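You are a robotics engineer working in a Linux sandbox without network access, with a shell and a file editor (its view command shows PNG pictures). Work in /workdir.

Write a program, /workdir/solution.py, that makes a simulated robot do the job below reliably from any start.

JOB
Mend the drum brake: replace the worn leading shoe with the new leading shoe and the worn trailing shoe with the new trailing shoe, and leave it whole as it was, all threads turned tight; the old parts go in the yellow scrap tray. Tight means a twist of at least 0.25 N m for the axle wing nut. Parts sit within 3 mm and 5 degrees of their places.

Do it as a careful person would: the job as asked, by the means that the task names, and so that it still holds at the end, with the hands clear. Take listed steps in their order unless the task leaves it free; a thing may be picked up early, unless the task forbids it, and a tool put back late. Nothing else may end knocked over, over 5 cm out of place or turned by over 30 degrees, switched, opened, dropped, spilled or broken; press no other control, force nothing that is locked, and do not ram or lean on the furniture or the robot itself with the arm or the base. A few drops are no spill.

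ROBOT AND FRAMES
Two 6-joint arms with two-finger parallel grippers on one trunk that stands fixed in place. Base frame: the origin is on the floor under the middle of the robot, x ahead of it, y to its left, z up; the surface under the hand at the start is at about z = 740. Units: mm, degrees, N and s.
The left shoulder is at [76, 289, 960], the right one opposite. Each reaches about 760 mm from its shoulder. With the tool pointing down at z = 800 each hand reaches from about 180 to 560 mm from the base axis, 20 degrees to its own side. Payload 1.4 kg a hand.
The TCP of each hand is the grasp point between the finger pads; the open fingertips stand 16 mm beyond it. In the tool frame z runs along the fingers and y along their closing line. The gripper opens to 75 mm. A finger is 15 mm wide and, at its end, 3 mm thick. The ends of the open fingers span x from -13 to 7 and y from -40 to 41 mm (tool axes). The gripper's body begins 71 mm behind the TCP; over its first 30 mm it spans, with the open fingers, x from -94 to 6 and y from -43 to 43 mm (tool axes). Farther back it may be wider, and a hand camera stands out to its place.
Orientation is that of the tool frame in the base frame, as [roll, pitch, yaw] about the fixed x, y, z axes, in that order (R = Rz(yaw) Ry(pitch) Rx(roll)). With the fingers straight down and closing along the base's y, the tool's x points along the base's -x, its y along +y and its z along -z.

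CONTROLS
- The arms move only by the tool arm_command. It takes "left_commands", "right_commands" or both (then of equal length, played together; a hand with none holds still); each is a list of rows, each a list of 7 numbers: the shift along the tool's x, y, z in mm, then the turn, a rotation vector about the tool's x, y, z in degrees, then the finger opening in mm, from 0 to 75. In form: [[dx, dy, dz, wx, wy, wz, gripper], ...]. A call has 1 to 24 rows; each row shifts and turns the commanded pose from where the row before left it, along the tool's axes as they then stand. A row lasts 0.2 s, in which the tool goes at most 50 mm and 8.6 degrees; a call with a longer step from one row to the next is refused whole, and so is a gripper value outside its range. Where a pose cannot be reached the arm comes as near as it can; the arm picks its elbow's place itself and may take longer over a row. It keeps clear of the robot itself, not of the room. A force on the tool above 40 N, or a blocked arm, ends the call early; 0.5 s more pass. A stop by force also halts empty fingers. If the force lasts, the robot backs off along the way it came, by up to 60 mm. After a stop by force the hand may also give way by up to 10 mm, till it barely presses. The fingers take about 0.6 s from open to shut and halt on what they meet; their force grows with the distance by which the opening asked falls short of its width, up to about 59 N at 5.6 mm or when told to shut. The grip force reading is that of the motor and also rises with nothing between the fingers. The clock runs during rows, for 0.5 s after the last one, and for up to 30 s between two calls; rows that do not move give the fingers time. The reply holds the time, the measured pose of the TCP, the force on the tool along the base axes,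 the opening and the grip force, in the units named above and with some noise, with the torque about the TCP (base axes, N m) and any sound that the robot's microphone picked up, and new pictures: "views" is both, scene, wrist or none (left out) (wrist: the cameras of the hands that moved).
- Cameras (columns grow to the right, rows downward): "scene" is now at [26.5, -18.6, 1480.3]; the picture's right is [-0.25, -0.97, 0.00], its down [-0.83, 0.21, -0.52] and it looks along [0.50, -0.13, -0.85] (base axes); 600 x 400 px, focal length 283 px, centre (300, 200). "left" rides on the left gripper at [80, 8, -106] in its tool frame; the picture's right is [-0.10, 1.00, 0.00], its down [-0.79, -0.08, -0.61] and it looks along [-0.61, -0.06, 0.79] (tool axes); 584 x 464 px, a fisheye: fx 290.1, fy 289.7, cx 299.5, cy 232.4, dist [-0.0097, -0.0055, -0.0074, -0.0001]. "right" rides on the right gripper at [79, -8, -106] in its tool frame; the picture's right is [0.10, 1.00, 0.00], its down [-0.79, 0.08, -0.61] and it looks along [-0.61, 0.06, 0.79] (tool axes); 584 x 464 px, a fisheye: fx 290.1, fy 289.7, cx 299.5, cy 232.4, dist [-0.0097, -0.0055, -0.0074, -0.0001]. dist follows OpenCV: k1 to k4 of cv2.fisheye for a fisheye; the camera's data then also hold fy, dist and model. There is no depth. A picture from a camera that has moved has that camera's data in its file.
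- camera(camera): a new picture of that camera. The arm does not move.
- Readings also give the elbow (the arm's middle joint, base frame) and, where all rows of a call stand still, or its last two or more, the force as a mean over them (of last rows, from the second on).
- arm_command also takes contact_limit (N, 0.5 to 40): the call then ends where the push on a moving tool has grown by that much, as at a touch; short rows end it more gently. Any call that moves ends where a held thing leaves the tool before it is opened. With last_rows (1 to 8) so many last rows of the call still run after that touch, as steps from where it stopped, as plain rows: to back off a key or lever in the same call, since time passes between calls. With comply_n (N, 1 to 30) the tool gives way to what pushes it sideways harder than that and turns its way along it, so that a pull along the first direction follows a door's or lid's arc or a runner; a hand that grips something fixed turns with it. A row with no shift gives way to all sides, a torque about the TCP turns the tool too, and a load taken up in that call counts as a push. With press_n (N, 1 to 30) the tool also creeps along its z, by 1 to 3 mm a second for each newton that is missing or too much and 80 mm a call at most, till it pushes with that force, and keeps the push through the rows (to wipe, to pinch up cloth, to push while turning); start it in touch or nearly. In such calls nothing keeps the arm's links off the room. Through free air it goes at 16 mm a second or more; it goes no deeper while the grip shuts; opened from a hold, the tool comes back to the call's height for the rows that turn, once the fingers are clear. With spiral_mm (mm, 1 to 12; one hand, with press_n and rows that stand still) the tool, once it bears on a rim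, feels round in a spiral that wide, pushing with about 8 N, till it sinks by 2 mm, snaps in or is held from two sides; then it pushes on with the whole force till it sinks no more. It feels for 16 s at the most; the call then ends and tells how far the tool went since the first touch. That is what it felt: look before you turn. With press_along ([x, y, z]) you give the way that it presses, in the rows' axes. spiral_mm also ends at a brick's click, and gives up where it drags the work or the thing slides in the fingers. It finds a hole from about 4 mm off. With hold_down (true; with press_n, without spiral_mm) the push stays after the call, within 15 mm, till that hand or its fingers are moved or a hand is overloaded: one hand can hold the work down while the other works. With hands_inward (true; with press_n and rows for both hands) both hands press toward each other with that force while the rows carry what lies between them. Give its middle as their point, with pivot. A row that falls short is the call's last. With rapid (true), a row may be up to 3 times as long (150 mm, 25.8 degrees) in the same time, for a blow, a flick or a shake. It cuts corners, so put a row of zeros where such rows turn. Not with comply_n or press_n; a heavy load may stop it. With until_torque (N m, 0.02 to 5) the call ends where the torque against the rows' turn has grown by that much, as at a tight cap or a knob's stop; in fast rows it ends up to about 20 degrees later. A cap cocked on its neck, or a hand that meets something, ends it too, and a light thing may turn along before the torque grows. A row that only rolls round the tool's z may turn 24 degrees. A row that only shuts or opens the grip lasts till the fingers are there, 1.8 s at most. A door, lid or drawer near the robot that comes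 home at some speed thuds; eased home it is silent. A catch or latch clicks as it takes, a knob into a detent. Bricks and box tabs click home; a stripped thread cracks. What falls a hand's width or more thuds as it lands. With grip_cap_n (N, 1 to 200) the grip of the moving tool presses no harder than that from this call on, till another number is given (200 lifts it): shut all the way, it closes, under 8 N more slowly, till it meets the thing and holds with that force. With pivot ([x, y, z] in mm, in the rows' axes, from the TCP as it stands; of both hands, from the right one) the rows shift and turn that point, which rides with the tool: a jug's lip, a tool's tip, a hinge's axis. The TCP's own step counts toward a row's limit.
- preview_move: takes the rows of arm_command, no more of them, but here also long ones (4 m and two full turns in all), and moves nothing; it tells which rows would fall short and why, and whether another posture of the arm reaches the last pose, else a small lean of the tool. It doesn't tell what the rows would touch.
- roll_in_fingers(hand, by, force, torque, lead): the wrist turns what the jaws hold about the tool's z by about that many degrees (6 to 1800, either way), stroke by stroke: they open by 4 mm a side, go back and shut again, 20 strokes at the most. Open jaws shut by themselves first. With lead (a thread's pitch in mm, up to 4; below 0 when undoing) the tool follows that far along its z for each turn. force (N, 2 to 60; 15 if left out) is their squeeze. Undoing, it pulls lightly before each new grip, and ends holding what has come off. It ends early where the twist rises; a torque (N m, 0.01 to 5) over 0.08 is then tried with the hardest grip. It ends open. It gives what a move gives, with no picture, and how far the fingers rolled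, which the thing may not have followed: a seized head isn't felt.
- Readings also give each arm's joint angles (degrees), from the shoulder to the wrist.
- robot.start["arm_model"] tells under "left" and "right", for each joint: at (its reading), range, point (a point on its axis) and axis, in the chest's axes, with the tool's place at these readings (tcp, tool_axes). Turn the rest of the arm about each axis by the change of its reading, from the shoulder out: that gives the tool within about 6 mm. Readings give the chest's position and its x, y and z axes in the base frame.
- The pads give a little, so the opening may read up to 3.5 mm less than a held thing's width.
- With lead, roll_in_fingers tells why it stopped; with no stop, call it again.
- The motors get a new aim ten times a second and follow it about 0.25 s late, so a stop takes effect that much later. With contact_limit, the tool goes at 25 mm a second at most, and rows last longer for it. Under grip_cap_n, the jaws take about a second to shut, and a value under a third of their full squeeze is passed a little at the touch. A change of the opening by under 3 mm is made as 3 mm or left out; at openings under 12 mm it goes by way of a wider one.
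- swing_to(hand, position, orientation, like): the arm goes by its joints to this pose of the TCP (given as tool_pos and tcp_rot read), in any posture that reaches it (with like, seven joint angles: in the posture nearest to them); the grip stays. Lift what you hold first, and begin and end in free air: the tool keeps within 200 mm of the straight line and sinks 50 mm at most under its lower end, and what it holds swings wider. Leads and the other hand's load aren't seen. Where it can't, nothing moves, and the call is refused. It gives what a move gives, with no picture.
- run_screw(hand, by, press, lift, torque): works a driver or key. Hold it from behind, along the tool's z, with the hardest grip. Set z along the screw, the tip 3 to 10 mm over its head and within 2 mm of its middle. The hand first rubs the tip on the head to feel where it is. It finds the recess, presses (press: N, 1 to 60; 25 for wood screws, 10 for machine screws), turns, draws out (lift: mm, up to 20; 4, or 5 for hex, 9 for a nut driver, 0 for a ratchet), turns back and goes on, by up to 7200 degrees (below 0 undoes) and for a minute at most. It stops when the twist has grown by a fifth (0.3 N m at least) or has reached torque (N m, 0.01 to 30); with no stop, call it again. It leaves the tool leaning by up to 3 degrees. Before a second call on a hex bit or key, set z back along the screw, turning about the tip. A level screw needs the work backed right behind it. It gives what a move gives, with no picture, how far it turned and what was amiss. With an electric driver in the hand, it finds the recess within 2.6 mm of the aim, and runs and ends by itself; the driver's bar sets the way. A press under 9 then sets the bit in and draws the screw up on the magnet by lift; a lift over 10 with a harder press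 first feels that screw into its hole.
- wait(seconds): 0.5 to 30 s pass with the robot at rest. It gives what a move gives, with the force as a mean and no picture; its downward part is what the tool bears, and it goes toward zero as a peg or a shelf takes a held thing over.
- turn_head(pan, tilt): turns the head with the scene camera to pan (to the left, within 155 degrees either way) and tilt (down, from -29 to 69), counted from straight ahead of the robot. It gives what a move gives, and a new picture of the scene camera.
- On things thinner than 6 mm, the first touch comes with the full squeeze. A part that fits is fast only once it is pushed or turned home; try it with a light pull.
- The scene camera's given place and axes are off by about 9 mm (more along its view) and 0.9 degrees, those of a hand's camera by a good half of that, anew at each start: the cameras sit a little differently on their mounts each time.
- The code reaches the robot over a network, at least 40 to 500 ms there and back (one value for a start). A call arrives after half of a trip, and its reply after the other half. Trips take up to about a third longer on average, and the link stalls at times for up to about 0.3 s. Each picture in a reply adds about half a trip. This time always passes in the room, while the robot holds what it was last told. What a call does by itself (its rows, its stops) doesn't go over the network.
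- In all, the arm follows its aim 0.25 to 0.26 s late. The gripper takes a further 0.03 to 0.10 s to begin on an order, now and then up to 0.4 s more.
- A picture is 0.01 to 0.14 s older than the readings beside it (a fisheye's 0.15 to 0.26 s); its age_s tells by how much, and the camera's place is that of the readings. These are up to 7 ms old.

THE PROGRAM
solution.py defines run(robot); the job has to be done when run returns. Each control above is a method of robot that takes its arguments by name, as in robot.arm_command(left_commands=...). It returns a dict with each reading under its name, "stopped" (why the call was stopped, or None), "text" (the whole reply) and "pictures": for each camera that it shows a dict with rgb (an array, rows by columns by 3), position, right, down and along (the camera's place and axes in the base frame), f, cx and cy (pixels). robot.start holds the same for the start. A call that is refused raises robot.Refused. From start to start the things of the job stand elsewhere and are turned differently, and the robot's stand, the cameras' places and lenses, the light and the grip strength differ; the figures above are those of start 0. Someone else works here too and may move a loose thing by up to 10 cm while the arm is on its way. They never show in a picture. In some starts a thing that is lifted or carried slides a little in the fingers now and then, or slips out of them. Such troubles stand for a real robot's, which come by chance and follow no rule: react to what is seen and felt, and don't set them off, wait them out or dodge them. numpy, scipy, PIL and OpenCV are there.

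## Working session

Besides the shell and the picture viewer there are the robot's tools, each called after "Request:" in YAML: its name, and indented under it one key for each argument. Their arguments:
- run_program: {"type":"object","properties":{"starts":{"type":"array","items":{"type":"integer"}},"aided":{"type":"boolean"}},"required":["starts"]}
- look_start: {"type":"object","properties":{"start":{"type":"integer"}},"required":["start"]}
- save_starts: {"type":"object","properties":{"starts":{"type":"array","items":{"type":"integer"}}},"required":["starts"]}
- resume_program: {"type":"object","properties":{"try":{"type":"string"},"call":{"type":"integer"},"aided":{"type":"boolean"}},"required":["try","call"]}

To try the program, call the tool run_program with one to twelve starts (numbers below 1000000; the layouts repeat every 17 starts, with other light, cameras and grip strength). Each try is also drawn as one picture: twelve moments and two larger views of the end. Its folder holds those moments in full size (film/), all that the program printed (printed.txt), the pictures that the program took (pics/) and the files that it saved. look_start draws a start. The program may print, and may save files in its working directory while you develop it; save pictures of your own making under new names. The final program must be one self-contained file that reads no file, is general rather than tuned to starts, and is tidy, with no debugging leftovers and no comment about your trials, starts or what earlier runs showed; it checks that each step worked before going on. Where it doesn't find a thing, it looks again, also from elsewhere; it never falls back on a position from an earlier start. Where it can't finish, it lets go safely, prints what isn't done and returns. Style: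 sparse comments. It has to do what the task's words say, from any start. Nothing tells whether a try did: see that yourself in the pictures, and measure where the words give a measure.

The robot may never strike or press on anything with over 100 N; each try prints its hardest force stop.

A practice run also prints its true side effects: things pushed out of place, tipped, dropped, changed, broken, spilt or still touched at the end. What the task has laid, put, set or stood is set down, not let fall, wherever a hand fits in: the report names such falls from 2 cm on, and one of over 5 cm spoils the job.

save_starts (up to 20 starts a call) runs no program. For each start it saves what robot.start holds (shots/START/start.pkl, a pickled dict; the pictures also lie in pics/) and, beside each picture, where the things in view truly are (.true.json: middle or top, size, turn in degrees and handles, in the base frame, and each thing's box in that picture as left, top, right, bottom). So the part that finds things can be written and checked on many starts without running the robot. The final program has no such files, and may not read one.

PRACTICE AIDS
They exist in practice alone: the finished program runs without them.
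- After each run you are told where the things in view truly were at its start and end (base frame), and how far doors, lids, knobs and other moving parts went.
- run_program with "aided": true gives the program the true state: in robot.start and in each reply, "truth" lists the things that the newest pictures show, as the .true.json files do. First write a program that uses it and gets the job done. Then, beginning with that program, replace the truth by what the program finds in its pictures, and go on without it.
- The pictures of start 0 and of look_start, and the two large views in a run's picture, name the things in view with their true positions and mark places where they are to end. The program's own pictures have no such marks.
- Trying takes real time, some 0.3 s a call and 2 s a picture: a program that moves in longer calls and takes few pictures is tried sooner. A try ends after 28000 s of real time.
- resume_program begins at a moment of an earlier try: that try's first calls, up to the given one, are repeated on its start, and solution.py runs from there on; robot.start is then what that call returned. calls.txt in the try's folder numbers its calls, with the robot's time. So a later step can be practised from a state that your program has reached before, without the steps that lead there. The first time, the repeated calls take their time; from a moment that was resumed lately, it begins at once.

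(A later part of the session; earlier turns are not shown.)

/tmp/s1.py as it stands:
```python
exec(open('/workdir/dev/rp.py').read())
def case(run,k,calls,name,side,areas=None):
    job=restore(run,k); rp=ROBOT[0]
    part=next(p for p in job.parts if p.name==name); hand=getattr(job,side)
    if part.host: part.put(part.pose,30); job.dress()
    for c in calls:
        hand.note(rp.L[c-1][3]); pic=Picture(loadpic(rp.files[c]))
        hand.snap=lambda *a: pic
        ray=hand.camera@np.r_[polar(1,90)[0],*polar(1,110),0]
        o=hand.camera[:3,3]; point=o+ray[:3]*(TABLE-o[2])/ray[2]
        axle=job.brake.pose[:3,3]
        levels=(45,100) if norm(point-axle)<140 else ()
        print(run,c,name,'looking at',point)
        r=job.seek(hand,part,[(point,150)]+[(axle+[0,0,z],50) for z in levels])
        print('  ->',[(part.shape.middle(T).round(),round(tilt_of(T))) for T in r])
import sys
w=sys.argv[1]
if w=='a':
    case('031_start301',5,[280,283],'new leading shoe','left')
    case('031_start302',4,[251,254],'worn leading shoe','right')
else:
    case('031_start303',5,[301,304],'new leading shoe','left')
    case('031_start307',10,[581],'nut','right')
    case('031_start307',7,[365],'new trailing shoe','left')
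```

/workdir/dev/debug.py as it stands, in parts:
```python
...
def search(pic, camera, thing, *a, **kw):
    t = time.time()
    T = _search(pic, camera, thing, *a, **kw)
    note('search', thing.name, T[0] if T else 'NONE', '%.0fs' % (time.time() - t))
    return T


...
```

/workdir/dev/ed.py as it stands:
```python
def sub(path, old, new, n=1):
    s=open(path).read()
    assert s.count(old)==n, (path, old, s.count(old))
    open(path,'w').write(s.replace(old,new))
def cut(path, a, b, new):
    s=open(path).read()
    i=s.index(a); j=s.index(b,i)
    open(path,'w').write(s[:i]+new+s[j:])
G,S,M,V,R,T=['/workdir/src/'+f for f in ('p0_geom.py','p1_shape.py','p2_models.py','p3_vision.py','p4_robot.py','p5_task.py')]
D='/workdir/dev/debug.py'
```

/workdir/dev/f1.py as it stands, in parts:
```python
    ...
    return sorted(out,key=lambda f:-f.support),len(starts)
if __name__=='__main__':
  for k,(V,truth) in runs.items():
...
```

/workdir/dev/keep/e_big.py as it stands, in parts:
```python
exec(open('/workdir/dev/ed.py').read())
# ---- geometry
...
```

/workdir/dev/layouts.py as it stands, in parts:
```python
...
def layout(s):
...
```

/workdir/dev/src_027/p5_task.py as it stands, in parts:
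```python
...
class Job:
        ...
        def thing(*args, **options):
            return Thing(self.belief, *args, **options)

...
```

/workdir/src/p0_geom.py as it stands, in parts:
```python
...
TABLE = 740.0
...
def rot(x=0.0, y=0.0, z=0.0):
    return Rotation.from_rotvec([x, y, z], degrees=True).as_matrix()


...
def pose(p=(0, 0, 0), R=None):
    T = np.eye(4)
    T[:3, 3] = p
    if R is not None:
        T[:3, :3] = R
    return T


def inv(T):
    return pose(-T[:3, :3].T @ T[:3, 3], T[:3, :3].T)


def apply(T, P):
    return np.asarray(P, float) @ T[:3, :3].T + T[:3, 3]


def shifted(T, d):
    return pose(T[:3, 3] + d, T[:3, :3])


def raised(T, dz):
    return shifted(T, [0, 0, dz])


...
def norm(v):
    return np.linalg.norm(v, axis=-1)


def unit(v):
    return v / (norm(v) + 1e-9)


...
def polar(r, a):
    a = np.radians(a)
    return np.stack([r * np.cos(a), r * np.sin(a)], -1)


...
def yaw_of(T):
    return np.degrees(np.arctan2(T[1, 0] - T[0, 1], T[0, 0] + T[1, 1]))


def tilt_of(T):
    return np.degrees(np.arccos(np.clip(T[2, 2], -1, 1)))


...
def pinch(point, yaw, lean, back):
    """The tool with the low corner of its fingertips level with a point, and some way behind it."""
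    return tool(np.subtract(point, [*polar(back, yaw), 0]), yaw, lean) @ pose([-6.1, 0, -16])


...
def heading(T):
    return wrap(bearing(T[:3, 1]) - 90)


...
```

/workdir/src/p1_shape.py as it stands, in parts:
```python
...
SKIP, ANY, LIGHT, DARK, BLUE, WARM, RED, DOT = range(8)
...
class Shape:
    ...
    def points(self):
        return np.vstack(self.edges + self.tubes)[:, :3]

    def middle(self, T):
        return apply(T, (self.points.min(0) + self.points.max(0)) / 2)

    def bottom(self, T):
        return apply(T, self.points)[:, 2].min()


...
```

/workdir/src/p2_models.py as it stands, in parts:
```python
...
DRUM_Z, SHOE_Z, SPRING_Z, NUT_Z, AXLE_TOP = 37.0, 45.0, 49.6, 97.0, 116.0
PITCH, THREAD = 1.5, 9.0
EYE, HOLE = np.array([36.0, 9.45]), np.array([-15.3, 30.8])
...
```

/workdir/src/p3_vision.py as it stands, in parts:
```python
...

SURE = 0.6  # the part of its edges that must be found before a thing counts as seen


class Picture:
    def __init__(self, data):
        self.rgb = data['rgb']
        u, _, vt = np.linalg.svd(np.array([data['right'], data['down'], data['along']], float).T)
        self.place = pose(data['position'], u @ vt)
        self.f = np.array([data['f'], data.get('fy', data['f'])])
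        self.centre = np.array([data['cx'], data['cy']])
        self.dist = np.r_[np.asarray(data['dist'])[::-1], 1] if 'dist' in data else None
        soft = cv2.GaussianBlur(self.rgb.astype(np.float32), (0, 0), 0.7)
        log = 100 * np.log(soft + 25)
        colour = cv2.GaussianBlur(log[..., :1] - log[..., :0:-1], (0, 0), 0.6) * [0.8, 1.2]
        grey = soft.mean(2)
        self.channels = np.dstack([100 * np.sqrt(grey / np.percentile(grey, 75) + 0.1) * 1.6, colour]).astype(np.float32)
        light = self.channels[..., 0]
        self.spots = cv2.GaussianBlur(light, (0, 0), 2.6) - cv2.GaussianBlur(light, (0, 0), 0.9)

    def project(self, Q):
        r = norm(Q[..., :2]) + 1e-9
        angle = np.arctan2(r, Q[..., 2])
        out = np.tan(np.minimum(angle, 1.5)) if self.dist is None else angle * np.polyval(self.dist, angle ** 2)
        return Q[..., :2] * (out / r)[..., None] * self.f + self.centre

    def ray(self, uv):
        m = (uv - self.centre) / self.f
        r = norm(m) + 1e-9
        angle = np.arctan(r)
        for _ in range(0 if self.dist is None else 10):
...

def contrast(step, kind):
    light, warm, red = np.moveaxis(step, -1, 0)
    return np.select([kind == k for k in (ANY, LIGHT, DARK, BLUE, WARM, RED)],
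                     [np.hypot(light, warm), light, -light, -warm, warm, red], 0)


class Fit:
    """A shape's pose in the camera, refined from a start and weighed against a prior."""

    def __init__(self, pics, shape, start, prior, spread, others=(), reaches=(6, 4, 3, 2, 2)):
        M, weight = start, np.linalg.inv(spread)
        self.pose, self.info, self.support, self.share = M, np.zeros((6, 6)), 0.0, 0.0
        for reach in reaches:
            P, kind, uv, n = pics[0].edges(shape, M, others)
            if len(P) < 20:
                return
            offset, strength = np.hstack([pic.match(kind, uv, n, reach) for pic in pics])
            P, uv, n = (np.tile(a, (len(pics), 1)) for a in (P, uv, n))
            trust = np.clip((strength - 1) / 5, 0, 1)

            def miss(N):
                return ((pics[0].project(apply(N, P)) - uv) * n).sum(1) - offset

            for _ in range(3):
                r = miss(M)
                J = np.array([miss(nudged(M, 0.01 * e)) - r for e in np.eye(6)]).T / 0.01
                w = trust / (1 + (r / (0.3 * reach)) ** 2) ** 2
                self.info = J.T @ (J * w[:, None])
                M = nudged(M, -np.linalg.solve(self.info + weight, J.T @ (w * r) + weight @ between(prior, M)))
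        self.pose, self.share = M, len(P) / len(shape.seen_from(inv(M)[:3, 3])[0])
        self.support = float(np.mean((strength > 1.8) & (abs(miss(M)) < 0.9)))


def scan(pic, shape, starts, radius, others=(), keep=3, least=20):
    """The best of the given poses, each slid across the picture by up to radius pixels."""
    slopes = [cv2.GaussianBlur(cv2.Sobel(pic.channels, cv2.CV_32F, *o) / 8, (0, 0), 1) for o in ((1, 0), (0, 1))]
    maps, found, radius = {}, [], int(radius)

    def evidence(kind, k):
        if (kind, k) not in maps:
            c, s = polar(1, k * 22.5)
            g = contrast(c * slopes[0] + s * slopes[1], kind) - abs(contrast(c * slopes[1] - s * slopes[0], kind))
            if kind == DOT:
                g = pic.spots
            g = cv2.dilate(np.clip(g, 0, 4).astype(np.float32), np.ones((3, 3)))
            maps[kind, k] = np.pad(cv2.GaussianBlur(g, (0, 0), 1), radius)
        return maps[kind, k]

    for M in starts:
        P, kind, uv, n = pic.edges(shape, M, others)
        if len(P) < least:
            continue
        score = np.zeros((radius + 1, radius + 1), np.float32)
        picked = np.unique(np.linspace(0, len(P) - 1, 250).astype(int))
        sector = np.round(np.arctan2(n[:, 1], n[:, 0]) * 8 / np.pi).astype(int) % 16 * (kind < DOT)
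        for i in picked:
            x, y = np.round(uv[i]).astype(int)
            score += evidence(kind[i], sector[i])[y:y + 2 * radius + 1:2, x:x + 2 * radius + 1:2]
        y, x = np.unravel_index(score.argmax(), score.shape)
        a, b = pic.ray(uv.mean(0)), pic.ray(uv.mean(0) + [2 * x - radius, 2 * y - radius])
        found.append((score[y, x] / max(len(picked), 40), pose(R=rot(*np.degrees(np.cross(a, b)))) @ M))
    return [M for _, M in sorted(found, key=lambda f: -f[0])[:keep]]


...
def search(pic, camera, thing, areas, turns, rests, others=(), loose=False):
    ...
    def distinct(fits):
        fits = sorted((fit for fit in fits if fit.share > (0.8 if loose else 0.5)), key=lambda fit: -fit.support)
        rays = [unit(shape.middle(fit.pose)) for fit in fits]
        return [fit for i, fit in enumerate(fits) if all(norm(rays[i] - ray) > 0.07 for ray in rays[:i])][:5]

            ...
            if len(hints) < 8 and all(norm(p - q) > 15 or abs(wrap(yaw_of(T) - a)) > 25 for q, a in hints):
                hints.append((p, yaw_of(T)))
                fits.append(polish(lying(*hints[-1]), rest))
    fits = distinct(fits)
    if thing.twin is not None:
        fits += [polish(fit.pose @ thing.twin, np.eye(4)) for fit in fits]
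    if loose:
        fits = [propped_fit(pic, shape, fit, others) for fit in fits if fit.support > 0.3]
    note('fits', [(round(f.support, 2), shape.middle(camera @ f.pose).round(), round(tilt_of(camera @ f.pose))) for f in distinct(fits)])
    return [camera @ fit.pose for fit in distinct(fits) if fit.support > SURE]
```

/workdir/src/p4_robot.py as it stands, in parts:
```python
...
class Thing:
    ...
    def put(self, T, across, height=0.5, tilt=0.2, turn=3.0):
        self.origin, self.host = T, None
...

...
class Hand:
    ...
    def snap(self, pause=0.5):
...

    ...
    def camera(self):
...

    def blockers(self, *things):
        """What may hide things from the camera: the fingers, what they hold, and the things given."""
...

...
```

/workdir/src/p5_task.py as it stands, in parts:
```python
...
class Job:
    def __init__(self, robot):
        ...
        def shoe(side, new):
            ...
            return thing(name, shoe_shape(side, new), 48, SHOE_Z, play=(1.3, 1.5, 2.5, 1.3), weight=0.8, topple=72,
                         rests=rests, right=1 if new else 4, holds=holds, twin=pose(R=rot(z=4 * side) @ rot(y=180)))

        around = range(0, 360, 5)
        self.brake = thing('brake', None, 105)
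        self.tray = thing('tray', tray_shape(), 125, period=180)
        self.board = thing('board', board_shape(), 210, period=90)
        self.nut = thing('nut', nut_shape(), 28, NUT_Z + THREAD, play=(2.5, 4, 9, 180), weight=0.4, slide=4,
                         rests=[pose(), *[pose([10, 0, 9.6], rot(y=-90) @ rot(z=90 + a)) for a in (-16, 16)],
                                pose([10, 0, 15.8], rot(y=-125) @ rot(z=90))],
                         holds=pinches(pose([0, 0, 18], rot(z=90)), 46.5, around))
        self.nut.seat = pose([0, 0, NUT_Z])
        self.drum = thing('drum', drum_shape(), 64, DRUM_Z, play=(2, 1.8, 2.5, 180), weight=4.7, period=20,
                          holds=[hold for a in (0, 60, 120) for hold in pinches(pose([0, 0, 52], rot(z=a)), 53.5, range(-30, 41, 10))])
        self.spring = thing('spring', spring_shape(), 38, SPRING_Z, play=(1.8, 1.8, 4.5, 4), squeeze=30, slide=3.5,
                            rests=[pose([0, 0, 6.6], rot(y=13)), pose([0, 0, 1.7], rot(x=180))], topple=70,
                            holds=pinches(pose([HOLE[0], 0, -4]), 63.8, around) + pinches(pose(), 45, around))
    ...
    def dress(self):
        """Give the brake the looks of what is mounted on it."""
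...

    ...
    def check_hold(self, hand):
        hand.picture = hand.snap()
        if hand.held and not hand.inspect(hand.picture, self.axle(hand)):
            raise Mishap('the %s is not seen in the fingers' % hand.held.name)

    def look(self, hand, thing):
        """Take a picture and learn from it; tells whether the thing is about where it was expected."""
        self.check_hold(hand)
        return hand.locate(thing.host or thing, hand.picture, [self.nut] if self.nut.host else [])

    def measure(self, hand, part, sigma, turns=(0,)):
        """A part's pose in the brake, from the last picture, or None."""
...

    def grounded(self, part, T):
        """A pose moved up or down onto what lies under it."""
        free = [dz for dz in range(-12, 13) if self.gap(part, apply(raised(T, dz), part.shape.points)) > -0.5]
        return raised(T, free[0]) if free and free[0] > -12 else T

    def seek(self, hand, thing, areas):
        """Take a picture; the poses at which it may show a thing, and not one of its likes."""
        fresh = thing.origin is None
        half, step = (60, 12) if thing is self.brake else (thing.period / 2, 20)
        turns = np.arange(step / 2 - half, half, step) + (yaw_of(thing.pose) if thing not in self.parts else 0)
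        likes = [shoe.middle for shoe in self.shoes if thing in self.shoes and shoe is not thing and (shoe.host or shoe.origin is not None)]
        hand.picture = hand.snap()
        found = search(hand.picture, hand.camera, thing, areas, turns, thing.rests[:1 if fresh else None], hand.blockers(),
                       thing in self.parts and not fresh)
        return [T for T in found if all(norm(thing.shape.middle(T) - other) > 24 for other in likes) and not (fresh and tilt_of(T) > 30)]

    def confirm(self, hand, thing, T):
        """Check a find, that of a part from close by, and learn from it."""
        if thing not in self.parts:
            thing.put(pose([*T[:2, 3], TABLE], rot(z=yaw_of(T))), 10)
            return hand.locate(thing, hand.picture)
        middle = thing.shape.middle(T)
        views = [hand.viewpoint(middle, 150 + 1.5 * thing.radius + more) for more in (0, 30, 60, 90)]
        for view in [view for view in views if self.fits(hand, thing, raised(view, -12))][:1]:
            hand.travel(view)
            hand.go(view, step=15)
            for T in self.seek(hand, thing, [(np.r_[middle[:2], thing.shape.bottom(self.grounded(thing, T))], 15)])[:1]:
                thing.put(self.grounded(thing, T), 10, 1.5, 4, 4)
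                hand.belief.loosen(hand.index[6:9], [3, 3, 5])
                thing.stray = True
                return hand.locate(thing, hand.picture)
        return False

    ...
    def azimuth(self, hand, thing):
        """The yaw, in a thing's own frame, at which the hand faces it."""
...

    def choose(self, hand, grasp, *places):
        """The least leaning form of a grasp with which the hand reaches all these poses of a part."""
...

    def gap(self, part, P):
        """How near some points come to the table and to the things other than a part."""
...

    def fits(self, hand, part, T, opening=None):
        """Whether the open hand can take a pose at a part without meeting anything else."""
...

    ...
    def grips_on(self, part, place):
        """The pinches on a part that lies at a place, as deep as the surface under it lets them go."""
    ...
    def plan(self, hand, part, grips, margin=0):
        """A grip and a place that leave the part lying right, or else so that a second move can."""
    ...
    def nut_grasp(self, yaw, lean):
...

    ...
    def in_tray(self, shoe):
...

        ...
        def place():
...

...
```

View /tmp/o.png

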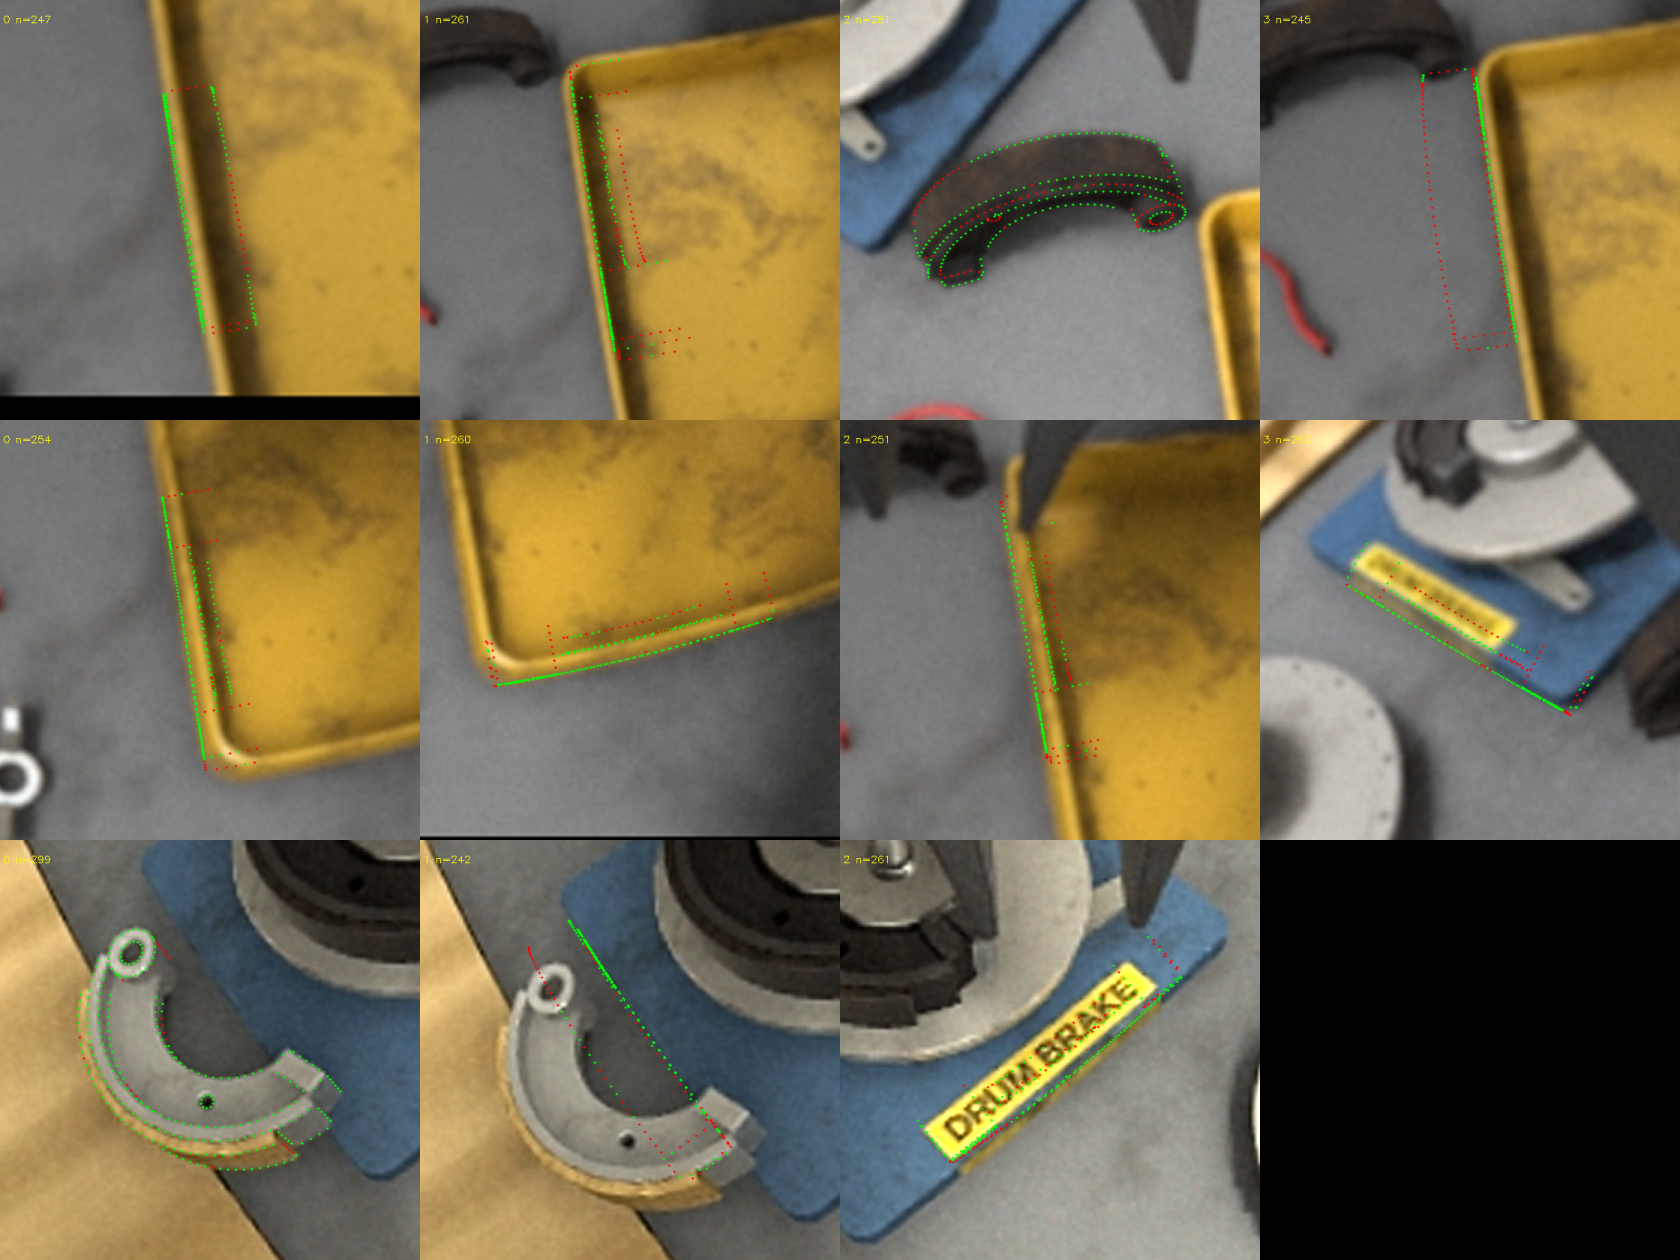

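```bash
cd /workdir; cat > /tmp/e2.py <<'EOF'
exec(open('/workdir/dev/ed.py').read())
sub(V,'''        self.spots = cv2.GaussianBlur(light, (0, 0), 2.6) - cv2.GaussianBlur(light, (0, 0), 0.9)
''','''        self.spots = cv2.GaussianBlur(light, (0, 0), 2.6) - cv2.GaussianBlur(light, (0, 0), 0.9)
        self.slopes = [cv2.GaussianBlur(cv2.Sobel(self.channels, cv2.CV_32F, *o) / 8, (0, 0), 1) for o in ((1, 0), (0, 1))]
        self.evidence = lru_cache(None)(self.edge_map)

    def edge_map(self, kind, sector):
        """How much each pixel looks like an edge of a kind and a direction, with a margin to slide into."""
        c, s = polar(1, sector * 22.5).astype(np.float32)
        dx, dy = self.slopes
        g = self.spots if kind == DOT else contrast(c * dx + s * dy, kind) - abs(contrast(c * dy - s * dx, kind))
        g = cv2.dilate(np.clip(g, 0, 4).astype(np.float32), np.ones((3, 3)))
        return np.pad(cv2.GaussianBlur(g, (0, 0), 1), SLIDE)
''')
sub(V,'''counts as seen
''','''counts as seen
SLIDE = 70  # pixels by which a guess can be off
''')
cut(V,"    slopes = [cv2.GaussianBlur(cv2.Sobel(pic.channels","    for M in starts:",'''    found, radius = [], int(radius)
''')
sub(V,'''        for i in picked:
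            x, y = np.round(uv[i]).astype(int)
            score += evidence(kind[i], sector[i])[y:y + 2 * radius + 1:2, x:x + 2 * radius + 1:2]
''','''        for i in picked[apart(uv[picked])]:
            x, y = np.round(uv[i]).astype(int) + SLIDE - radius
            score += pic.evidence(kind[i], sector[i])[y:y + 2 * radius + 1:2, x:x + 2 * radius + 1:2]
''')
sub(V,'''def contrast(step, kind):''','''def apart(uv):
    """Leaves one of the points that fall on the same place in a picture."""
    return np.unique(np.round(uv / 2) @ [1, 1000], return_index=True)[1]


def contrast(step, kind):''')
sub(V,'''self.support, self.share = M, np.zeros((6, 6)), 0.0, 0.0''','''self.support, self.merit, self.share = M, np.zeros((6, 6)), 0.0, 0.0, 0.0''')
sub(V,'''        self.support = float(np.mean((strength > 1.8) & (abs(miss(M)) < 0.9)))
''','''        found, i = (strength > 1.8) & (abs(miss(M)) < 0.9), apart(uv)
        facing = (n[i] @ polar(1, np.arange(0, 180, 30)).T) ** 4
        self.support, self.merit = found.mean(), (found[i] @ facing / (facing.sum(0) + 1)).min()
''')
sub(V,'''    """A shape's pose in the camera, refined from a start and weighed against a prior."""
''','''    """A shape's pose in the camera, refined from a start and weighed against a prior.

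    Support is the part of its edges that is found, merit the same for the direction in which least is found,
    and share the part that is in view.
    """
''')
sub(V,"[(round(f.support, 2), shape","[(round(float(f.support), 2), round(float(f.merit), 2), shape")
sub(V,"key=lambda fit: -fit.support)\n        rays","key=lambda fit: -fit.support - fit.merit)\n        rays")
EOF
python3 /tmp/e2.py; export OMP_NUM_THREADS=1 OPENBLAS_NUM_THREADS=1; (python3 /tmp/s1.py a > /tmp/a.txt 2>&1 &) ; python3 /tmp/s1.py b | sed 's/array//g'; sleep 20; cat /tmp/a.txt | sed 's/array//g'
```

```text
031_start303 301 new leading shoe looking at [478.7  22.5 740. ]
    fits [(0.94, 0.95, ([465., 128., 760.]), 178), (0.94, 0.8, ([411.,  18., 738.]), 97), (0.85, 0.83, ([477.,  51., 786.]), 179), (0.44, 0.4, ([ 407., -168.,  761.]), 89)] @273
    search new leading shoe [472.5 102.6 761.1 176.5  24.2  -0.9] 50s @273
  -> [(([465., 128., 760.]), 178), (([411.,  18., 738.]), 97)]
031_start303 304 new leading shoe looking at [387.6  32.7 740. ]
    fits [(0.93, 0.92, ([460., 129., 759.]), 178), (0.87, 0.81, ([473.,  52., 784.]), 180), (0.63, 0.48, ([386., 183., 769.]), 75), (0.53, 0.39, ([425.,  70., 817.]), 98), (0.5, 0.38, ([411.,  23., 757.]), 92)] @273
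    search new leading shoe [468.1 103.6 759.7 176.2  24.4  -1.3] 40s @273
  -> [(([460., 129., 759.]), 178), (([386., 183., 769.]), 75)]
031_start307 581 nut looking at [ 414.2 -330.4  740. ]
    fits [(0.59, 0.47, ([ 403., -356.,  751.]), 0), (0.56, 0.34, ([ 595., -424.,  752.]), 105), (0.56, 0.23, ([ 618., -350.,  759.]), 135), (0.45, 0.21, ([ 536., -206.,  746.]), 92), (0.5, 0.07, ([ 256., -396.,  752.]), 1)] @479
    search nut NONE 5s @479
  -> []
031_start307 365 new trailing shoe looking at [525.4  13.3 740. ]
    fits [(0.81, 0.76, ([527.,  48., 794.]), 18), (0.77, 0.65, ([532., -13., 785.]), 180), (0.67, 0.46, ([472.,  -1., 725.]), 79), (0.58, 0.44, ([460.,  42., 756.]), 99), (0.32, 0.28, ([492.,  33., 766.]), 85)] @339
    search new trailing shoe [528.5  22.9 801.1 -16.3  -7.2   4.2] 44s @339
  -> [(([527.,  48., 794.]), 18), (([472.,  -1., 725.]), 79)]
031_start301 280 new leading shoe looking at [504.9  37.5 740. ]
    fits [(0.98, 0.73, ([451.,  12., 695.]), 83), (0.84, 0.8, ([503.,  61., 783.]), 179), (0.4, 0.41, ([ 433., -110.,  757.]), 86), (0.4, 0.39, ([473.,  60., 869.]), 89)] @256
    search new leading shoe [455.4   5.  669.5 -77.7  49.4 -77.8] 51s @256
  -> [(([451.,  12., 695.]), 83)]
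031_start301 283 new leading shoe looking at [423.5  36.6 740. ]
    fits [(0.95, 0.93, ([406.,  94., 748.]), 178), (0.85, 0.67, ([439.,  22., 752.]), 69), (0.77, 0.71, ([503.,  59., 783.]), 180), (0.37, 0.32, ([446.,  38., 807.]), 172)] @256
    search new leading shoe [427.5  79.3 749.  159.9  81.1   2.5] 41s @256
  -> [(([406.,  94., 748.]), 178), (([439.,  22., 752.]), 69)]
031_start302 251 worn leading shoe looking at [ 490.1 -186.4  740. ]
    fits [(0.7, 0.67, ([ 473., -115.,  760.]), 90), (0.82, 0.2, ([ 477., -180.,  669.]), 90), (0.39, 0.37, ([341., -49., 766.]), 93), (0.37, 0.25, ([ 513., -203.,  766.]), 87), (0.31, 0.28, ([483., -53., 766.]), 88)] @228
    search worn leading shoe [ 474.6 -116.3  733.6  -85.2   36.5  -41.1] 26s @228
  -> [(([ 473., -115.,  760.]), 90), (([ 477., -180.,  669.]), 90)]
031_start302 254 worn leading shoe looking at [ 410.5 -186.3  740. ]
    fits [(0.81, 0.37, ([ 392., -231.,  754.]), 82), (0.72, 0.26, ([ 436., -205.,  753.]), 83), (0.43, 0.38, ([353., -28., 727.]), 100), (0.35, 0.3, ([464., -17., 759.]), 90)] @228
    search worn leading shoe [ 390.6 -227.5  780.3   80.1   21.4   24.3] 23s @228
  -> [(([ 392., -231.,  754.]), 82), (([ 436., -205.,  753.]), 83)]
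```

```bash
cd /workdir; cat > /tmp/e3.py <<'EOF'
exec(open('/workdir/dev/ed.py').read())
sub(V,"for fit in distinct(fits) if fit.support > SURE]","for fit in distinct(fits) if fit.support > SURE and fit.merit > 0.5 * loose]")
sub(S,"return np.vstack(self.edges + self.tubes)[:, :3]\n","return np.vstack(self.edges or self.tubes)[:, :3]\n")
cut(T,"    def grounded(","    def seek(",'''    def grounded(self, hand, part, T):
        """A pose moved along the line of sight onto what lies under it; None where it cannot be."""
        sight = hand.camera[:3, 3] - part.shape.middle(T)
        tries = [shifted(T, d * sight) for d in np.linspace(-0.08, 0.08, 33)]
        free = [P for P in tries if self.gap(part, apply(P, part.shape.points)) > -0.7]
        return T if len(free) == len(tries) else next(iter(free), None)

''')
cut(T,"        likes = [shoe.middle","    def confirm(",'''        hand.picture = hand.snap()
        found = search(hand.picture, hand.camera, thing, areas, turns, thing.rests[:1 if fresh else None], hand.blockers(),
                       thing in self.parts and not fresh)
        if thing not in self.parts:
            return found
        likes = [shoe.middle for shoe in self.shoes if thing in self.shoes and shoe is not thing and (shoe.host or shoe.origin is not None)]
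        found = [self.grounded(hand, thing, T) for T in found if not fresh or tilt_of(T) < 30]
        return [T for T in found if T is not None and all(norm(thing.shape.middle(T) - other) > 24 for other in likes)]

''')
sub(T,"thing.shape.bottom(self.grounded(thing, T))]","thing.shape.bottom(T)]")
sub(T,"thing.put(self.grounded(thing, T), 10, 1.5, 4, 4)","thing.put(T, 10, 1.5, 4, 4)")
EOF
python3 /tmp/e3.py; grep -n "spring = thing" -A2 src/p5_task.py; cat dev/layouts.py; ls shots | head -30; cat /tmp/z.py | head -60
```

```text
38:        self.spring = thing('spring', spring_shape(), 38, SPRING_Z, play=(1.8, 1.8, 4.5, 4), squeeze=30, slide=3.5,
39-                            rests=[pose([0, 0, 6.6], rot(y=13)), pose([0, 0, 1.7], rot(x=180))], topple=70,
40-                            holds=pinches(pose([HOLE[0], 0, -4]), 63.8, around) + pinches(pose(), 45, around))
exec(open('/workdir/dev/rp.py').read())
import time
def layout(s):
    class Rb: pass
    rb=Rb(); rb.start=pickle.load(open('/workdir/shots/%d/start.pkl'%s,'rb')); job=Job(rb)
    tru={}
    for f in glob.glob('/workdir/shots/%d/pics/*.true.json'%s):
        d=json.load(open(f)); d=d if isinstance(d,list) else next(v for v in d.values() if isinstance(v,list))
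        tru.update({t['name']:t for t in d})
    for th,n in ((job.brake,'brake back plate'),(job.tray,'yellow scrap tray'),(job.board,'brake parts board')):
        if n not in tru: return None
        th.put(pose([*tru[n]['centre'][:2],TABLE],rot(z=tru[n]['yaw']+90)),1)
    job.near=min(job.hands,key=lambda h: norm(job.brake.pose[:3,3]-h.base))
    for side,shoe in job.new.items():
        shoe.put(job.board.pose@pose([-69,-57+15.5*side,17.8]),1)
        shoe.spot=shoe.pose@pose([0,36*side,-8.8]); job.worn[side].spot=job.tray_spot(side)
    for part in (job.drum,job.spring,job.nut): job.allot(job.near,part)
    return job
0
1
10
11
12
13
14
15
16
2
3
4
5
6
7
8
9
exec(open('/workdir/dev/layouts.py').read())
def note(*a): OUT.append(a[1:3])
for s in range(17):
    job=layout(s)
    if job is None: print(s,'?'); continue
    hand=job.near; OUT=[]; az=job.azimuth(hand,job.brake)
    if any(p.spot is None for p in job.parts): print(s,'NO ROOM'); continue
    G={job.nut:(job.nut_grasp(0,20),45),job.drum:(pinch([0,0,43],az,20,4.6),75),job.spring:(pinch([0,0,-4.2],0,20,1),56)}
    for part,(g,o) in G.items():
        hand.opening=o
        _,P=job.resting_place(hand,part,[g]); part.put(P,1); job.dress()
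    G[job.spring]=(pinch([HOLE[0],0,-2.8],0,20,4),75)
    ok=[]
    for part in (job.spring,job.drum,job.nut):
        for lean in (20,26,32):
            g={job.nut:job.nut_grasp(0,lean),job.drum:pinch([0,0,43],az,lean,4.6),job.spring:pinch([HOLE[0],0,-2.8],0,lean,4)}[part]
            hand.opening=G[part][1]; ok.append(int(job.fits(hand,part,part.pose@g)))
    for side,shoe in job.new.items():
        job.left.opening=21; yaw=0.7*job.azimuth(job.left,job.brake)
        ok+=[int(job.fits(job.left,shoe,shoe.pose@pinch([*polar(47.9,yaw+90*side),1.5],yaw,lean,5.5))) for lean in (20,32,44)]
    lean=[]
    try:
        lean=[round(180-tilt_of(job.choose(hand,f,job.brake.pose@raised(h,up)))) for f,h,up in ((lambda l:pinch([HOLE[0],0,-2.8],0,l,4),job.spring.home,25),(lambda l:pinch([0,0,43],az,l,4.6),job.drum.home,85),(partial(job.nut_grasp,0),job.nut.home@pose(R=rot(z=az+30)),25))]
    except Trouble: pass
    hand.opening=75; S=job.roomy_spot(hand,job.spring)
    print(s,hand.side[0],[p.spot[:2,3].round() for p in (job.drum,job.spring,job.nut)],OUT[:3],''.join(map(str,ok)),lean,'roomy',S is not job.spring.spot)
```

```bash
cd /workdir; cat > dev/plan_test.py <<'EOF'
exec(open('/workdir/dev/layouts.py').read())
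from collections import Counter
def note(*a): pass
def std(job,hand,part):
    az=job.azimuth(hand,job.brake)
    if part is job.nut:
        yaw=180*(abs(job.azimuth(hand,part))>90); home=pose([0,0,NUT_Z+THREAD],rot(z=az+30-yaw))
        return job.choose(hand,partial(job.nut_grasp,yaw),job.brake.pose@raised(home,25)),45
    if part is job.drum: return job.choose(hand,lambda l:pinch([0,0,43],az,l,4.6),job.brake.pose@raised(part.home,85)),75
    if part is job.spring: return job.choose(hand,lambda l:pinch([HOLE[0],0,-2.8],0,l,4),job.brake.pose@raised(part.home,25)),75
    side=1 if 'trailing' in part.name else -1; yaw=0.7*az
    return job.choose(hand,lambda l:pinch([*polar(47.9,yaw+90*side),1.5],yaw,l,5.5),job.brake.pose@raised(part.home,28)),21
def chain(job,hand,part):
    out=[]
    for n in range(5):
        g,o=std(job,hand,part)
        if job.fits(hand,part,part.pose@g,o): return out+['ok']
        grips=[(grip,w) for grip,w in job.grips_on(part,part.pose) if job.fits(hand,part,part.pose@grip[0],grip[1])]
        if not grips: return out+['NOGRIP']
        r=next(job.plan(hand,part,[g for g,_ in grips],4),None)
        if r is None: return out+['NOPLAN']
        (g,o),place=r
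        rest=min(part.rests,key=lambda R:tilt_of(place@inv(R))); t=tilt_of(place@inv(rest))
        if t>3 or True:
            if t>20: rest=min(part.rests[:part.right],key=lambda R:tilt_of(place@inv(R))); t=tilt_of(place@inv(rest))
            M=place@inv(rest); ax=np.cross(M[:3,2],[0,0,1]); R=rot(*unit(ax)*t)@M[:3,:3]
            mid=part.shape.middle(place); z=TABLE+(9 if norm(mid[:2]-job.board.pose[:2,3])<150 and 'new' in part.name else 0)
            if 'worn' in part.name and (abs(apply(inv(job.tray.pose),mid)[:2])<(70,90)).all(): z=TABLE+4
            T=pose([0,0,z],R)@rest; T=shifted(T,[*(mid-part.shape.middle(T))[:2],0])
        out.append('l%d/h%d>r%d/t%d'%(180-tilt_of(part.pose@g),heading(part.pose@g),[i for i,R in enumerate(part.rests) if R is rest][0],t))
        part.put(T,1)
        if 'worn' in part.name and job.in_tray(part): return out+['ok']
    return out+['LOOP']
def scene(s,name):
    job=layout(s); stage={'nut':1,'drum':2,'spring':3}.get(name,3)
    for p in (job.nut,job.drum,job.spring)[:stage]:
        g,o=(job.nut_grasp(0,20),45) if p is job.nut else std(job,job.near,p)
        p.put(next(job.plan(job.near,p,[(g,o)]))[1],1)
    part=next(p for p in job.parts if p.name==name)
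    if part.host or 'new' in name:
        w=job.worn[1 if 'trailing' in name else -1]; w.put(w.spot@w.rests[0],1)
    job.dress()
    hand=job.near if part not in job.shoes else job.left if 'new' in name else job.right
    return job,hand,part
if __name__=='__main__':
    rng=np.random.default_rng(int(sys.argv[1]))
    for name in sys.argv[3:]:
        C=Counter()
        for it in range(int(sys.argv[2])):
            job,hand,part=scene(int(rng.integers(17)),name)
            k=int(rng.integers(len(part.rests)))
            while True:
                u=rng.random(); p=u*job.brake.pose[:3,3]+(1-u)*part.spot[:3,3]+[*rng.normal(0,45,2),0]; p[2]=TABLE+4*0
                T=pose(p,rot(z=rng.uniform(-180,180)))@part.rests[k]
                up=[z for z in (0,4,9) if job.gap(part,apply(raised(T,z+0.5),part.shape.points))>-0.6]
                if up and p[0]>200: T=raised(T,up[0]); break
            part.put(T,1); t=time.time(); r=chain(job,hand,part); C[k,r[-1]]+=1
            print(name,hand.side[0],'rest',k,p[:2].round(),round(yaw_of(T@inv(part.rests[k]))),'brake',job.brake.pose[:2,3].round(),r,'%.0fs'%(time.time()-t),flush=True)
        print(sorted(C.items()))
EOF
export OMP_NUM_THREADS=1 OPENBLAS_NUM_THREADS=1; (timeout 500 python3 dev/plan_test.py 1 16 nut spring > /tmp/a.txt 2>&1 &) ; timeout 500 python3 dev/plan_test.py 2 14 'new leading shoe' 'worn trailing shoe'; cat /tmp/a.txt
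```

```text
new leading shoe l rest 1 [515. 173.] 65 brake [485.  27.] ['l45/h99>r0/t63', 'ok'] 0s
new leading shoe l rest 3 [445. 199.] -115 brake [485.  77.] ['l35/h-114>r0/t19', 'ok'] 0s
new leading shoe l rest 2 [475. 194.] -144 brake [512.  18.] ['l35/h35>r0/t15', 'ok'] 0s
new leading shoe l rest 1 [468.  50.] 102 brake [503. -84.] ['l50/h-77>r0/t63', 'ok'] 0s
new leading shoe l rest 0 [485. 138.] 8 brake [521.  19.] ['ok'] 0s
new leading shoe l rest 0 [588. 238.] 97 brake [502.  67.] ['l9/h-117>r0/t0', 'ok'] 0s
new leading shoe l rest 0 [486. 243.] 117 brake [520.  93.] ['ok'] 0s
new leading shoe l rest 2 [481. 248.] 62 brake [508.  35.] ['l44/h61>r0/t15', 'ok'] 0s
new leading shoe l rest 0 [461. 209.] -138 brake [485.  77.] ['l0/h42>r0/t0', 'ok'] 0s
new leading shoe l rest 3 [482. 160.] 166 brake [530.  68.] ['l34/h-14>r0/t19', 'ok'] 0s
new leading shoe l rest 2 [510. 127.] 163 brake [485.  27.] ['l34/h-17>r0/t15', 'l0/h-30>r0/t0', 'ok'] 0s
new leading shoe l rest 0 [444.  95.] 149 brake [492. -31.] ['l0/h-31>r0/t0', 'ok'] 0s
new leading shoe l rest 2 [446.  -4.] -156 brake [506. -80.] ['l35/h-156>r0/t15', 'l0/h-106>r0/t0', 'ok'] 0s
new leading shoe l rest 3 [516. 164.] 72 brake [485.  27.] ['l35/h71>r0/t19', 'ok'] 0s
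[((0, 'ok'), 5), ((1, 'ok'), 2), ((2, 'ok'), 4), ((3, 'ok'), 3)]
worn trailing shoe r rest 1 [ 480. -153.] 176 brake [514.  13.] ['l0/h-3>r1/t0', 'ok'] 0s
worn trailing shoe r rest 3 [ 439. -231.] 44 brake [485.  27.] ['l0/h44>r3/t0', 'ok'] 0s
worn trailing shoe r rest 1 [ 447. -329.] 56 brake [506. -80.] ['l0/h56>r1/t0', 'ok'] 0s
worn trailing shoe r rest 0 [ 468. -349.] -142 brake [512. -91.] ['ok'] 0s
worn trailing shoe r rest 1 [ 476. -296.] -141 brake [512. -91.] ['l0/h38>r1/t0', 'ok'] 0s
worn trailing shoe r rest 3 [417. -77.] -133 brake [503.  36.] ['l0/h46>r3/t0', 'ok'] 0s
worn trailing shoe r rest 0 [ 547. -279.] 88 brake [503. -84.] ['ok'] 0s
worn trailing shoe r rest 0 [ 513. -112.] -22 brake [524.  70.] ['ok'] 0s
worn trailing shoe r rest 2 [ 493. -292.] -101 brake [521.  19.] ['l0/h78>r2/t0', 'ok'] 0s
worn trailing shoe r rest 1 [ 463. -133.] 123 brake [524.  70.] ['l0/h122>r1/t0', 'ok'] 0s
worn trailing shoe r rest 0 [ 413. -124.] -108 brake [485.  77.] ['ok'] 0s
worn trailing shoe r rest 2 [442. -61.] -150 brake [530.  68.] ['l0/h29>r2/t0', 'ok'] 0s
worn trailing shoe r rest 2 [ 531. -318.] -153 brake [503. -84.] ['l0/h27>r2/t0', 'ok'] 0s
worn trailing shoe r rest 0 [ 474. -295.] -106 brake [512. -91.] ['ok'] 0s
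[((0, 'ok'), 5), ((1, 'ok'), 4), ((2, 'ok'), 3), ((3, 'ok'), 2)]
nut l rest 2 [379. 197.] 18 brake [485.  77.] ['l47/h17>r0/t0', 'ok'] 0s
nut l rest 0 [424. 154.] -35 brake [521.  19.] ['ok'] 0s
nut r rest 0 [ 370. -145.] 15 brake [495. -56.] ['ok'] 0s
nut r rest 1 [ 377. -140.] 44 brake [495. -56.] ['l47/h44>r0/t0', 'ok'] 0s
```

```bash
cd /workdir; sleep 45; cat /tmp/a.txt
```

```text
nut l rest 2 [379. 197.] 18 brake [485.  77.] ['l47/h17>r0/t0', 'ok'] 0s
nut l rest 0 [424. 154.] -35 brake [521.  19.] ['ok'] 0s
nut r rest 0 [ 370. -145.] 15 brake [495. -56.] ['ok'] 0s
nut r rest 1 [ 377. -140.] 44 brake [495. -56.] ['l47/h44>r0/t0', 'ok'] 0s
nut r rest 3 [ 476. -194.] 109 brake [512. -91.] ['l0/h108>r3/t0', 'l0/h0>r3/t0', 'l0/h0>r3/t0', 'l0/h0>r3/t0', 'l0/h0>r3/t0', 'LOOP'] 14s
nut l rest 0 [308. 292.] 136 brake [503.  36.] ['ok'] 0s
nut l rest 1 [386. 219.] 79 brake [492.  64.] ['l47/h79>r0/t0', 'ok'] 0s
nut r rest 3 [ 377. -230.] 110 brake [512. -91.] ['l19/h109>r3/t0', 'l0/h0>r3/t0', 'l0/h0>r3/t0', 'l0/h0>r3/t0', 'l0/h0>r3/t0', 'LOOP'] 13s
nut l rest 3 [425. 159.] -28 brake [524.  70.] ['l0/h-27>r3/t0', 'l0/h-21>r3/t0', 'l0/h-21>r3/t0', 'l0/h-21>r3/t0', 'l0/h-21>r3/t0', 'LOOP'] 15s
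nut l rest 2 [388. 209.] 118 brake [514.  13.] ['l38/h-62>r0/t3', 'ok'] 0s
nut r rest 3 [ 433. -201.] -116 brake [512. -91.] ['l0/h64>r3/t0', 'l0/h0>r3/t0', 'l0/h0>r3/t0', 'l0/h0>r3/t0', 'l0/h0>r3/t0', 'LOOP'] 14s
nut l rest 1 [332. 276.] -142 brake [514.  13.] ['l33/h38>r0/t7', 'ok'] 0s
nut l rest 2 [340. 196.] -25 brake [503.  36.] ['l42/h-24>r0/t3', 'ok'] 0s
```

```bash
cd /workdir; pkill -f plan_test; sed -i 's/rot(z=90 + a)) for a in (-16, 16)\]/rot(z=90 + a)) for a in (0, -16, 16)]/' src/p5_task.py;  export OMP_NUM_THREADS=1 OPENBLAS_NUM_THREADS=1; (timeout 280 python3 dev/plan_test.py 1 20 nut  > /tmp/a.txt 2>&1 &) ; timeout 280 python3 dev/plan_test.py 2 14 spring drum; cat /tmp/a.txt
```

```text
spring l rest 0 [387. 134.] 65 brake [485.  27.] ['ok'] 0s
spring l rest 1 [366. 149.] -115 brake [485.  77.] ['l40/h65>r0/t59', 'ok'] 0s
spring l rest 1 [348. 182.] -144 brake [512.  18.] ['l0/h35>r1/t0', 'l40/h94>r0/t59', 'ok'] 1s
spring r rest 0 [ 347. -255.] 102 brake [503. -84.] ['ok'] 0s
spring l rest 0 [395.  77.] -65 brake [521.  19.] ['ok'] 0s
spring r rest 0 [ 374. -183.] -178 brake [503. -84.] ['l2/h2>r0/t0', 'ok'] 0s
spring l rest 0 [394. 149.] -159 brake [485.  27.] ['l2/h21>r0/t0', 'ok'] 0s
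spring l rest 0 [422. 220.] -113 brake [520.  93.] ['ok'] 0s
spring l rest 0 [299. 190.] -149 brake [521.  19.] ['l2/h31>r0/t0', 'ok'] 0s
spring l rest 0 [431.  73.] -76 brake [521.  19.] ['ok'] 0s
spring l rest 0 [366. 108.] -106 brake [485.  77.] ['ok'] 0s
spring r rest 0 [ 580. -110.] -50 brake [512. -91.] ['NOGRIP'] 0s
spring l rest 1 [308. 146.] 46 brake [503.  36.] ['l0/h-134>r1/t0', 'l40/h96>r0/t59', 'ok'] 1s
spring l rest 1 [381. 152.] 149 brake [503.  36.] ['l0/h-31>r1/t0', 'l40/h96>r0/t59', 'ok'] 1s
[((0, 'NOGRIP'), 1), ((0, 'ok'), 9), ((1, 'ok'), 4)]
drum r rest 0 [428. -29.] -156 brake [506. -80.] ['l0/h23>r0/t0', 'ok'] 0s
drum l rest 0 [439.  30.] 104 brake [508.  35.] ['l0/h-75>r0/t0', 'ok'] 0s
drum l rest 0 [492. 115.] -95 brake [520.  93.] ['ok'] 0s
drum l rest 0 [391. -24.] 72 brake [508.  35.] ['ok'] 0s
drum l rest 0 [434. -39.] -11 brake [514.  13.] ['ok'] 0s
drum r rest 0 [ 413. -114.] -115 brake [503. -84.] ['l0/h65>r0/t0', 'ok'] 0s
drum r rest 0 [ 441. -131.] -56 brake [495. -56.] ['ok'] 0s
drum l rest 0 [513.  31.] -176 brake [512.  18.] ['l20/h4>r0/t0', 'ok'] 0s
drum r rest 0 [501. -17.] -24 brake [492. -31.] ['ok'] 0s
drum r rest 0 [ 486. -112.] 176 brake [495. -56.] ['l0/h-4>r0/t0', 'ok'] 0s
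drum l rest 0 [337.  84.] -156 brake [492.  64.] ['l0/h-156>r0/t0', 'ok'] 0s
drum r rest 0 [278. -38.] -126 brake [503. -84.] ['l0/h54>r0/t0', 'ok'] 0s
drum l rest 0 [514.  98.] 57 brake [485.  77.] ['ok'] 0s
drum r rest 0 [378. -23.] -101 brake [492. -31.] ['ok'] 0s
[((0, 'ok'), 14)]
nut l rest 2 [379. 197.] 18 brake [485.  77.] ['l47/h17>r0/t0', 'ok'] 0s
nut l rest 0 [424. 154.] -35 brake [521.  19.] ['ok'] 0s
nut r rest 1 [ 370. -145.] 15 brake [495. -56.] ['l45/h14>r0/t0', 'ok'] 0s
nut r rest 1 [ 377. -140.] 44 brake [495. -56.] ['l44/h44>r0/t0', 'ok'] 0s
nut r rest 3 [ 476. -194.] 109 brake [512. -91.] ['l25/h-71>r0/t19', 'ok'] 0s
nut l rest 0 [308. 292.] 136 brake [503.  36.] ['ok'] 0s
nut l rest 2 [386. 219.] 79 brake [492.  64.] ['l47/h79>r0/t0', 'ok'] 0s
nut r rest 4 [ 377. -230.] 110 brake [512. -91.] ['l19/h109>r4/t0', 'l0/h0>r1/t0', 'l35/h-15>r0/t11', 'ok'] 2s
nut l rest 4 [425. 159.] -28 brake [524.  70.] ['l0/h-27>r1/t0', 'l35/h-21>r0/t11', 'ok'] 0s
nut l rest 2 [388. 209.] 118 brake [514.  13.] ['l29/h-62>r0/t11', 'ok'] 0s
nut r rest 4 [ 433. -201.] -116 brake [512. -91.] ['l0/h64>r1/t0', 'l30/h0>r0/t7', 'ok'] 0s
nut l rest 1 [332. 276.] -142 brake [514.  13.] ['l39/h38>r0/t0', 'ok'] 0s
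nut l rest 3 [340. 196.] -25 brake [503.  36.] ['l42/h-24>r0/t3', 'ok'] 0s
nut r rest 4 [ 305. -149.] -88 brake [495. -56.] ['l0/h-87>r1/t0', 'l39/h-23>r0/t3', 'ok'] 0s
nut l rest 0 [373. 248.] -134 brake [492.  64.] ['ok'] 0s
nut l rest 1 [443.  92.] 31 brake [530.  68.] ['l39/h-148>r0/t0', 'ok'] 0s
nut r rest 4 [ 358. -120.] -48 brake [512. -91.] ['l0/h-47>r1/t0', 'l35/h-15>r0/t11', 'ok'] 0s
nut l rest 0 [408. 127.] -67 brake [530.  68.] ['ok'] 0s
nut r rest 2 [ 419. -185.] 0 brake [495. -56.] ['NOGRIP'] 0s
nut l rest 0 [492. 122.] 2 brake [514.  13.] ['l0/h92>r0/t0', 'ok'] 0s
[((0, 'ok'), 5), ((1, 'ok'), 4), ((2, 'NOGRIP'), 1), ((2, 'ok'), 3), ((3, 'ok'), 2), ((4, 'ok'), 5)]
```

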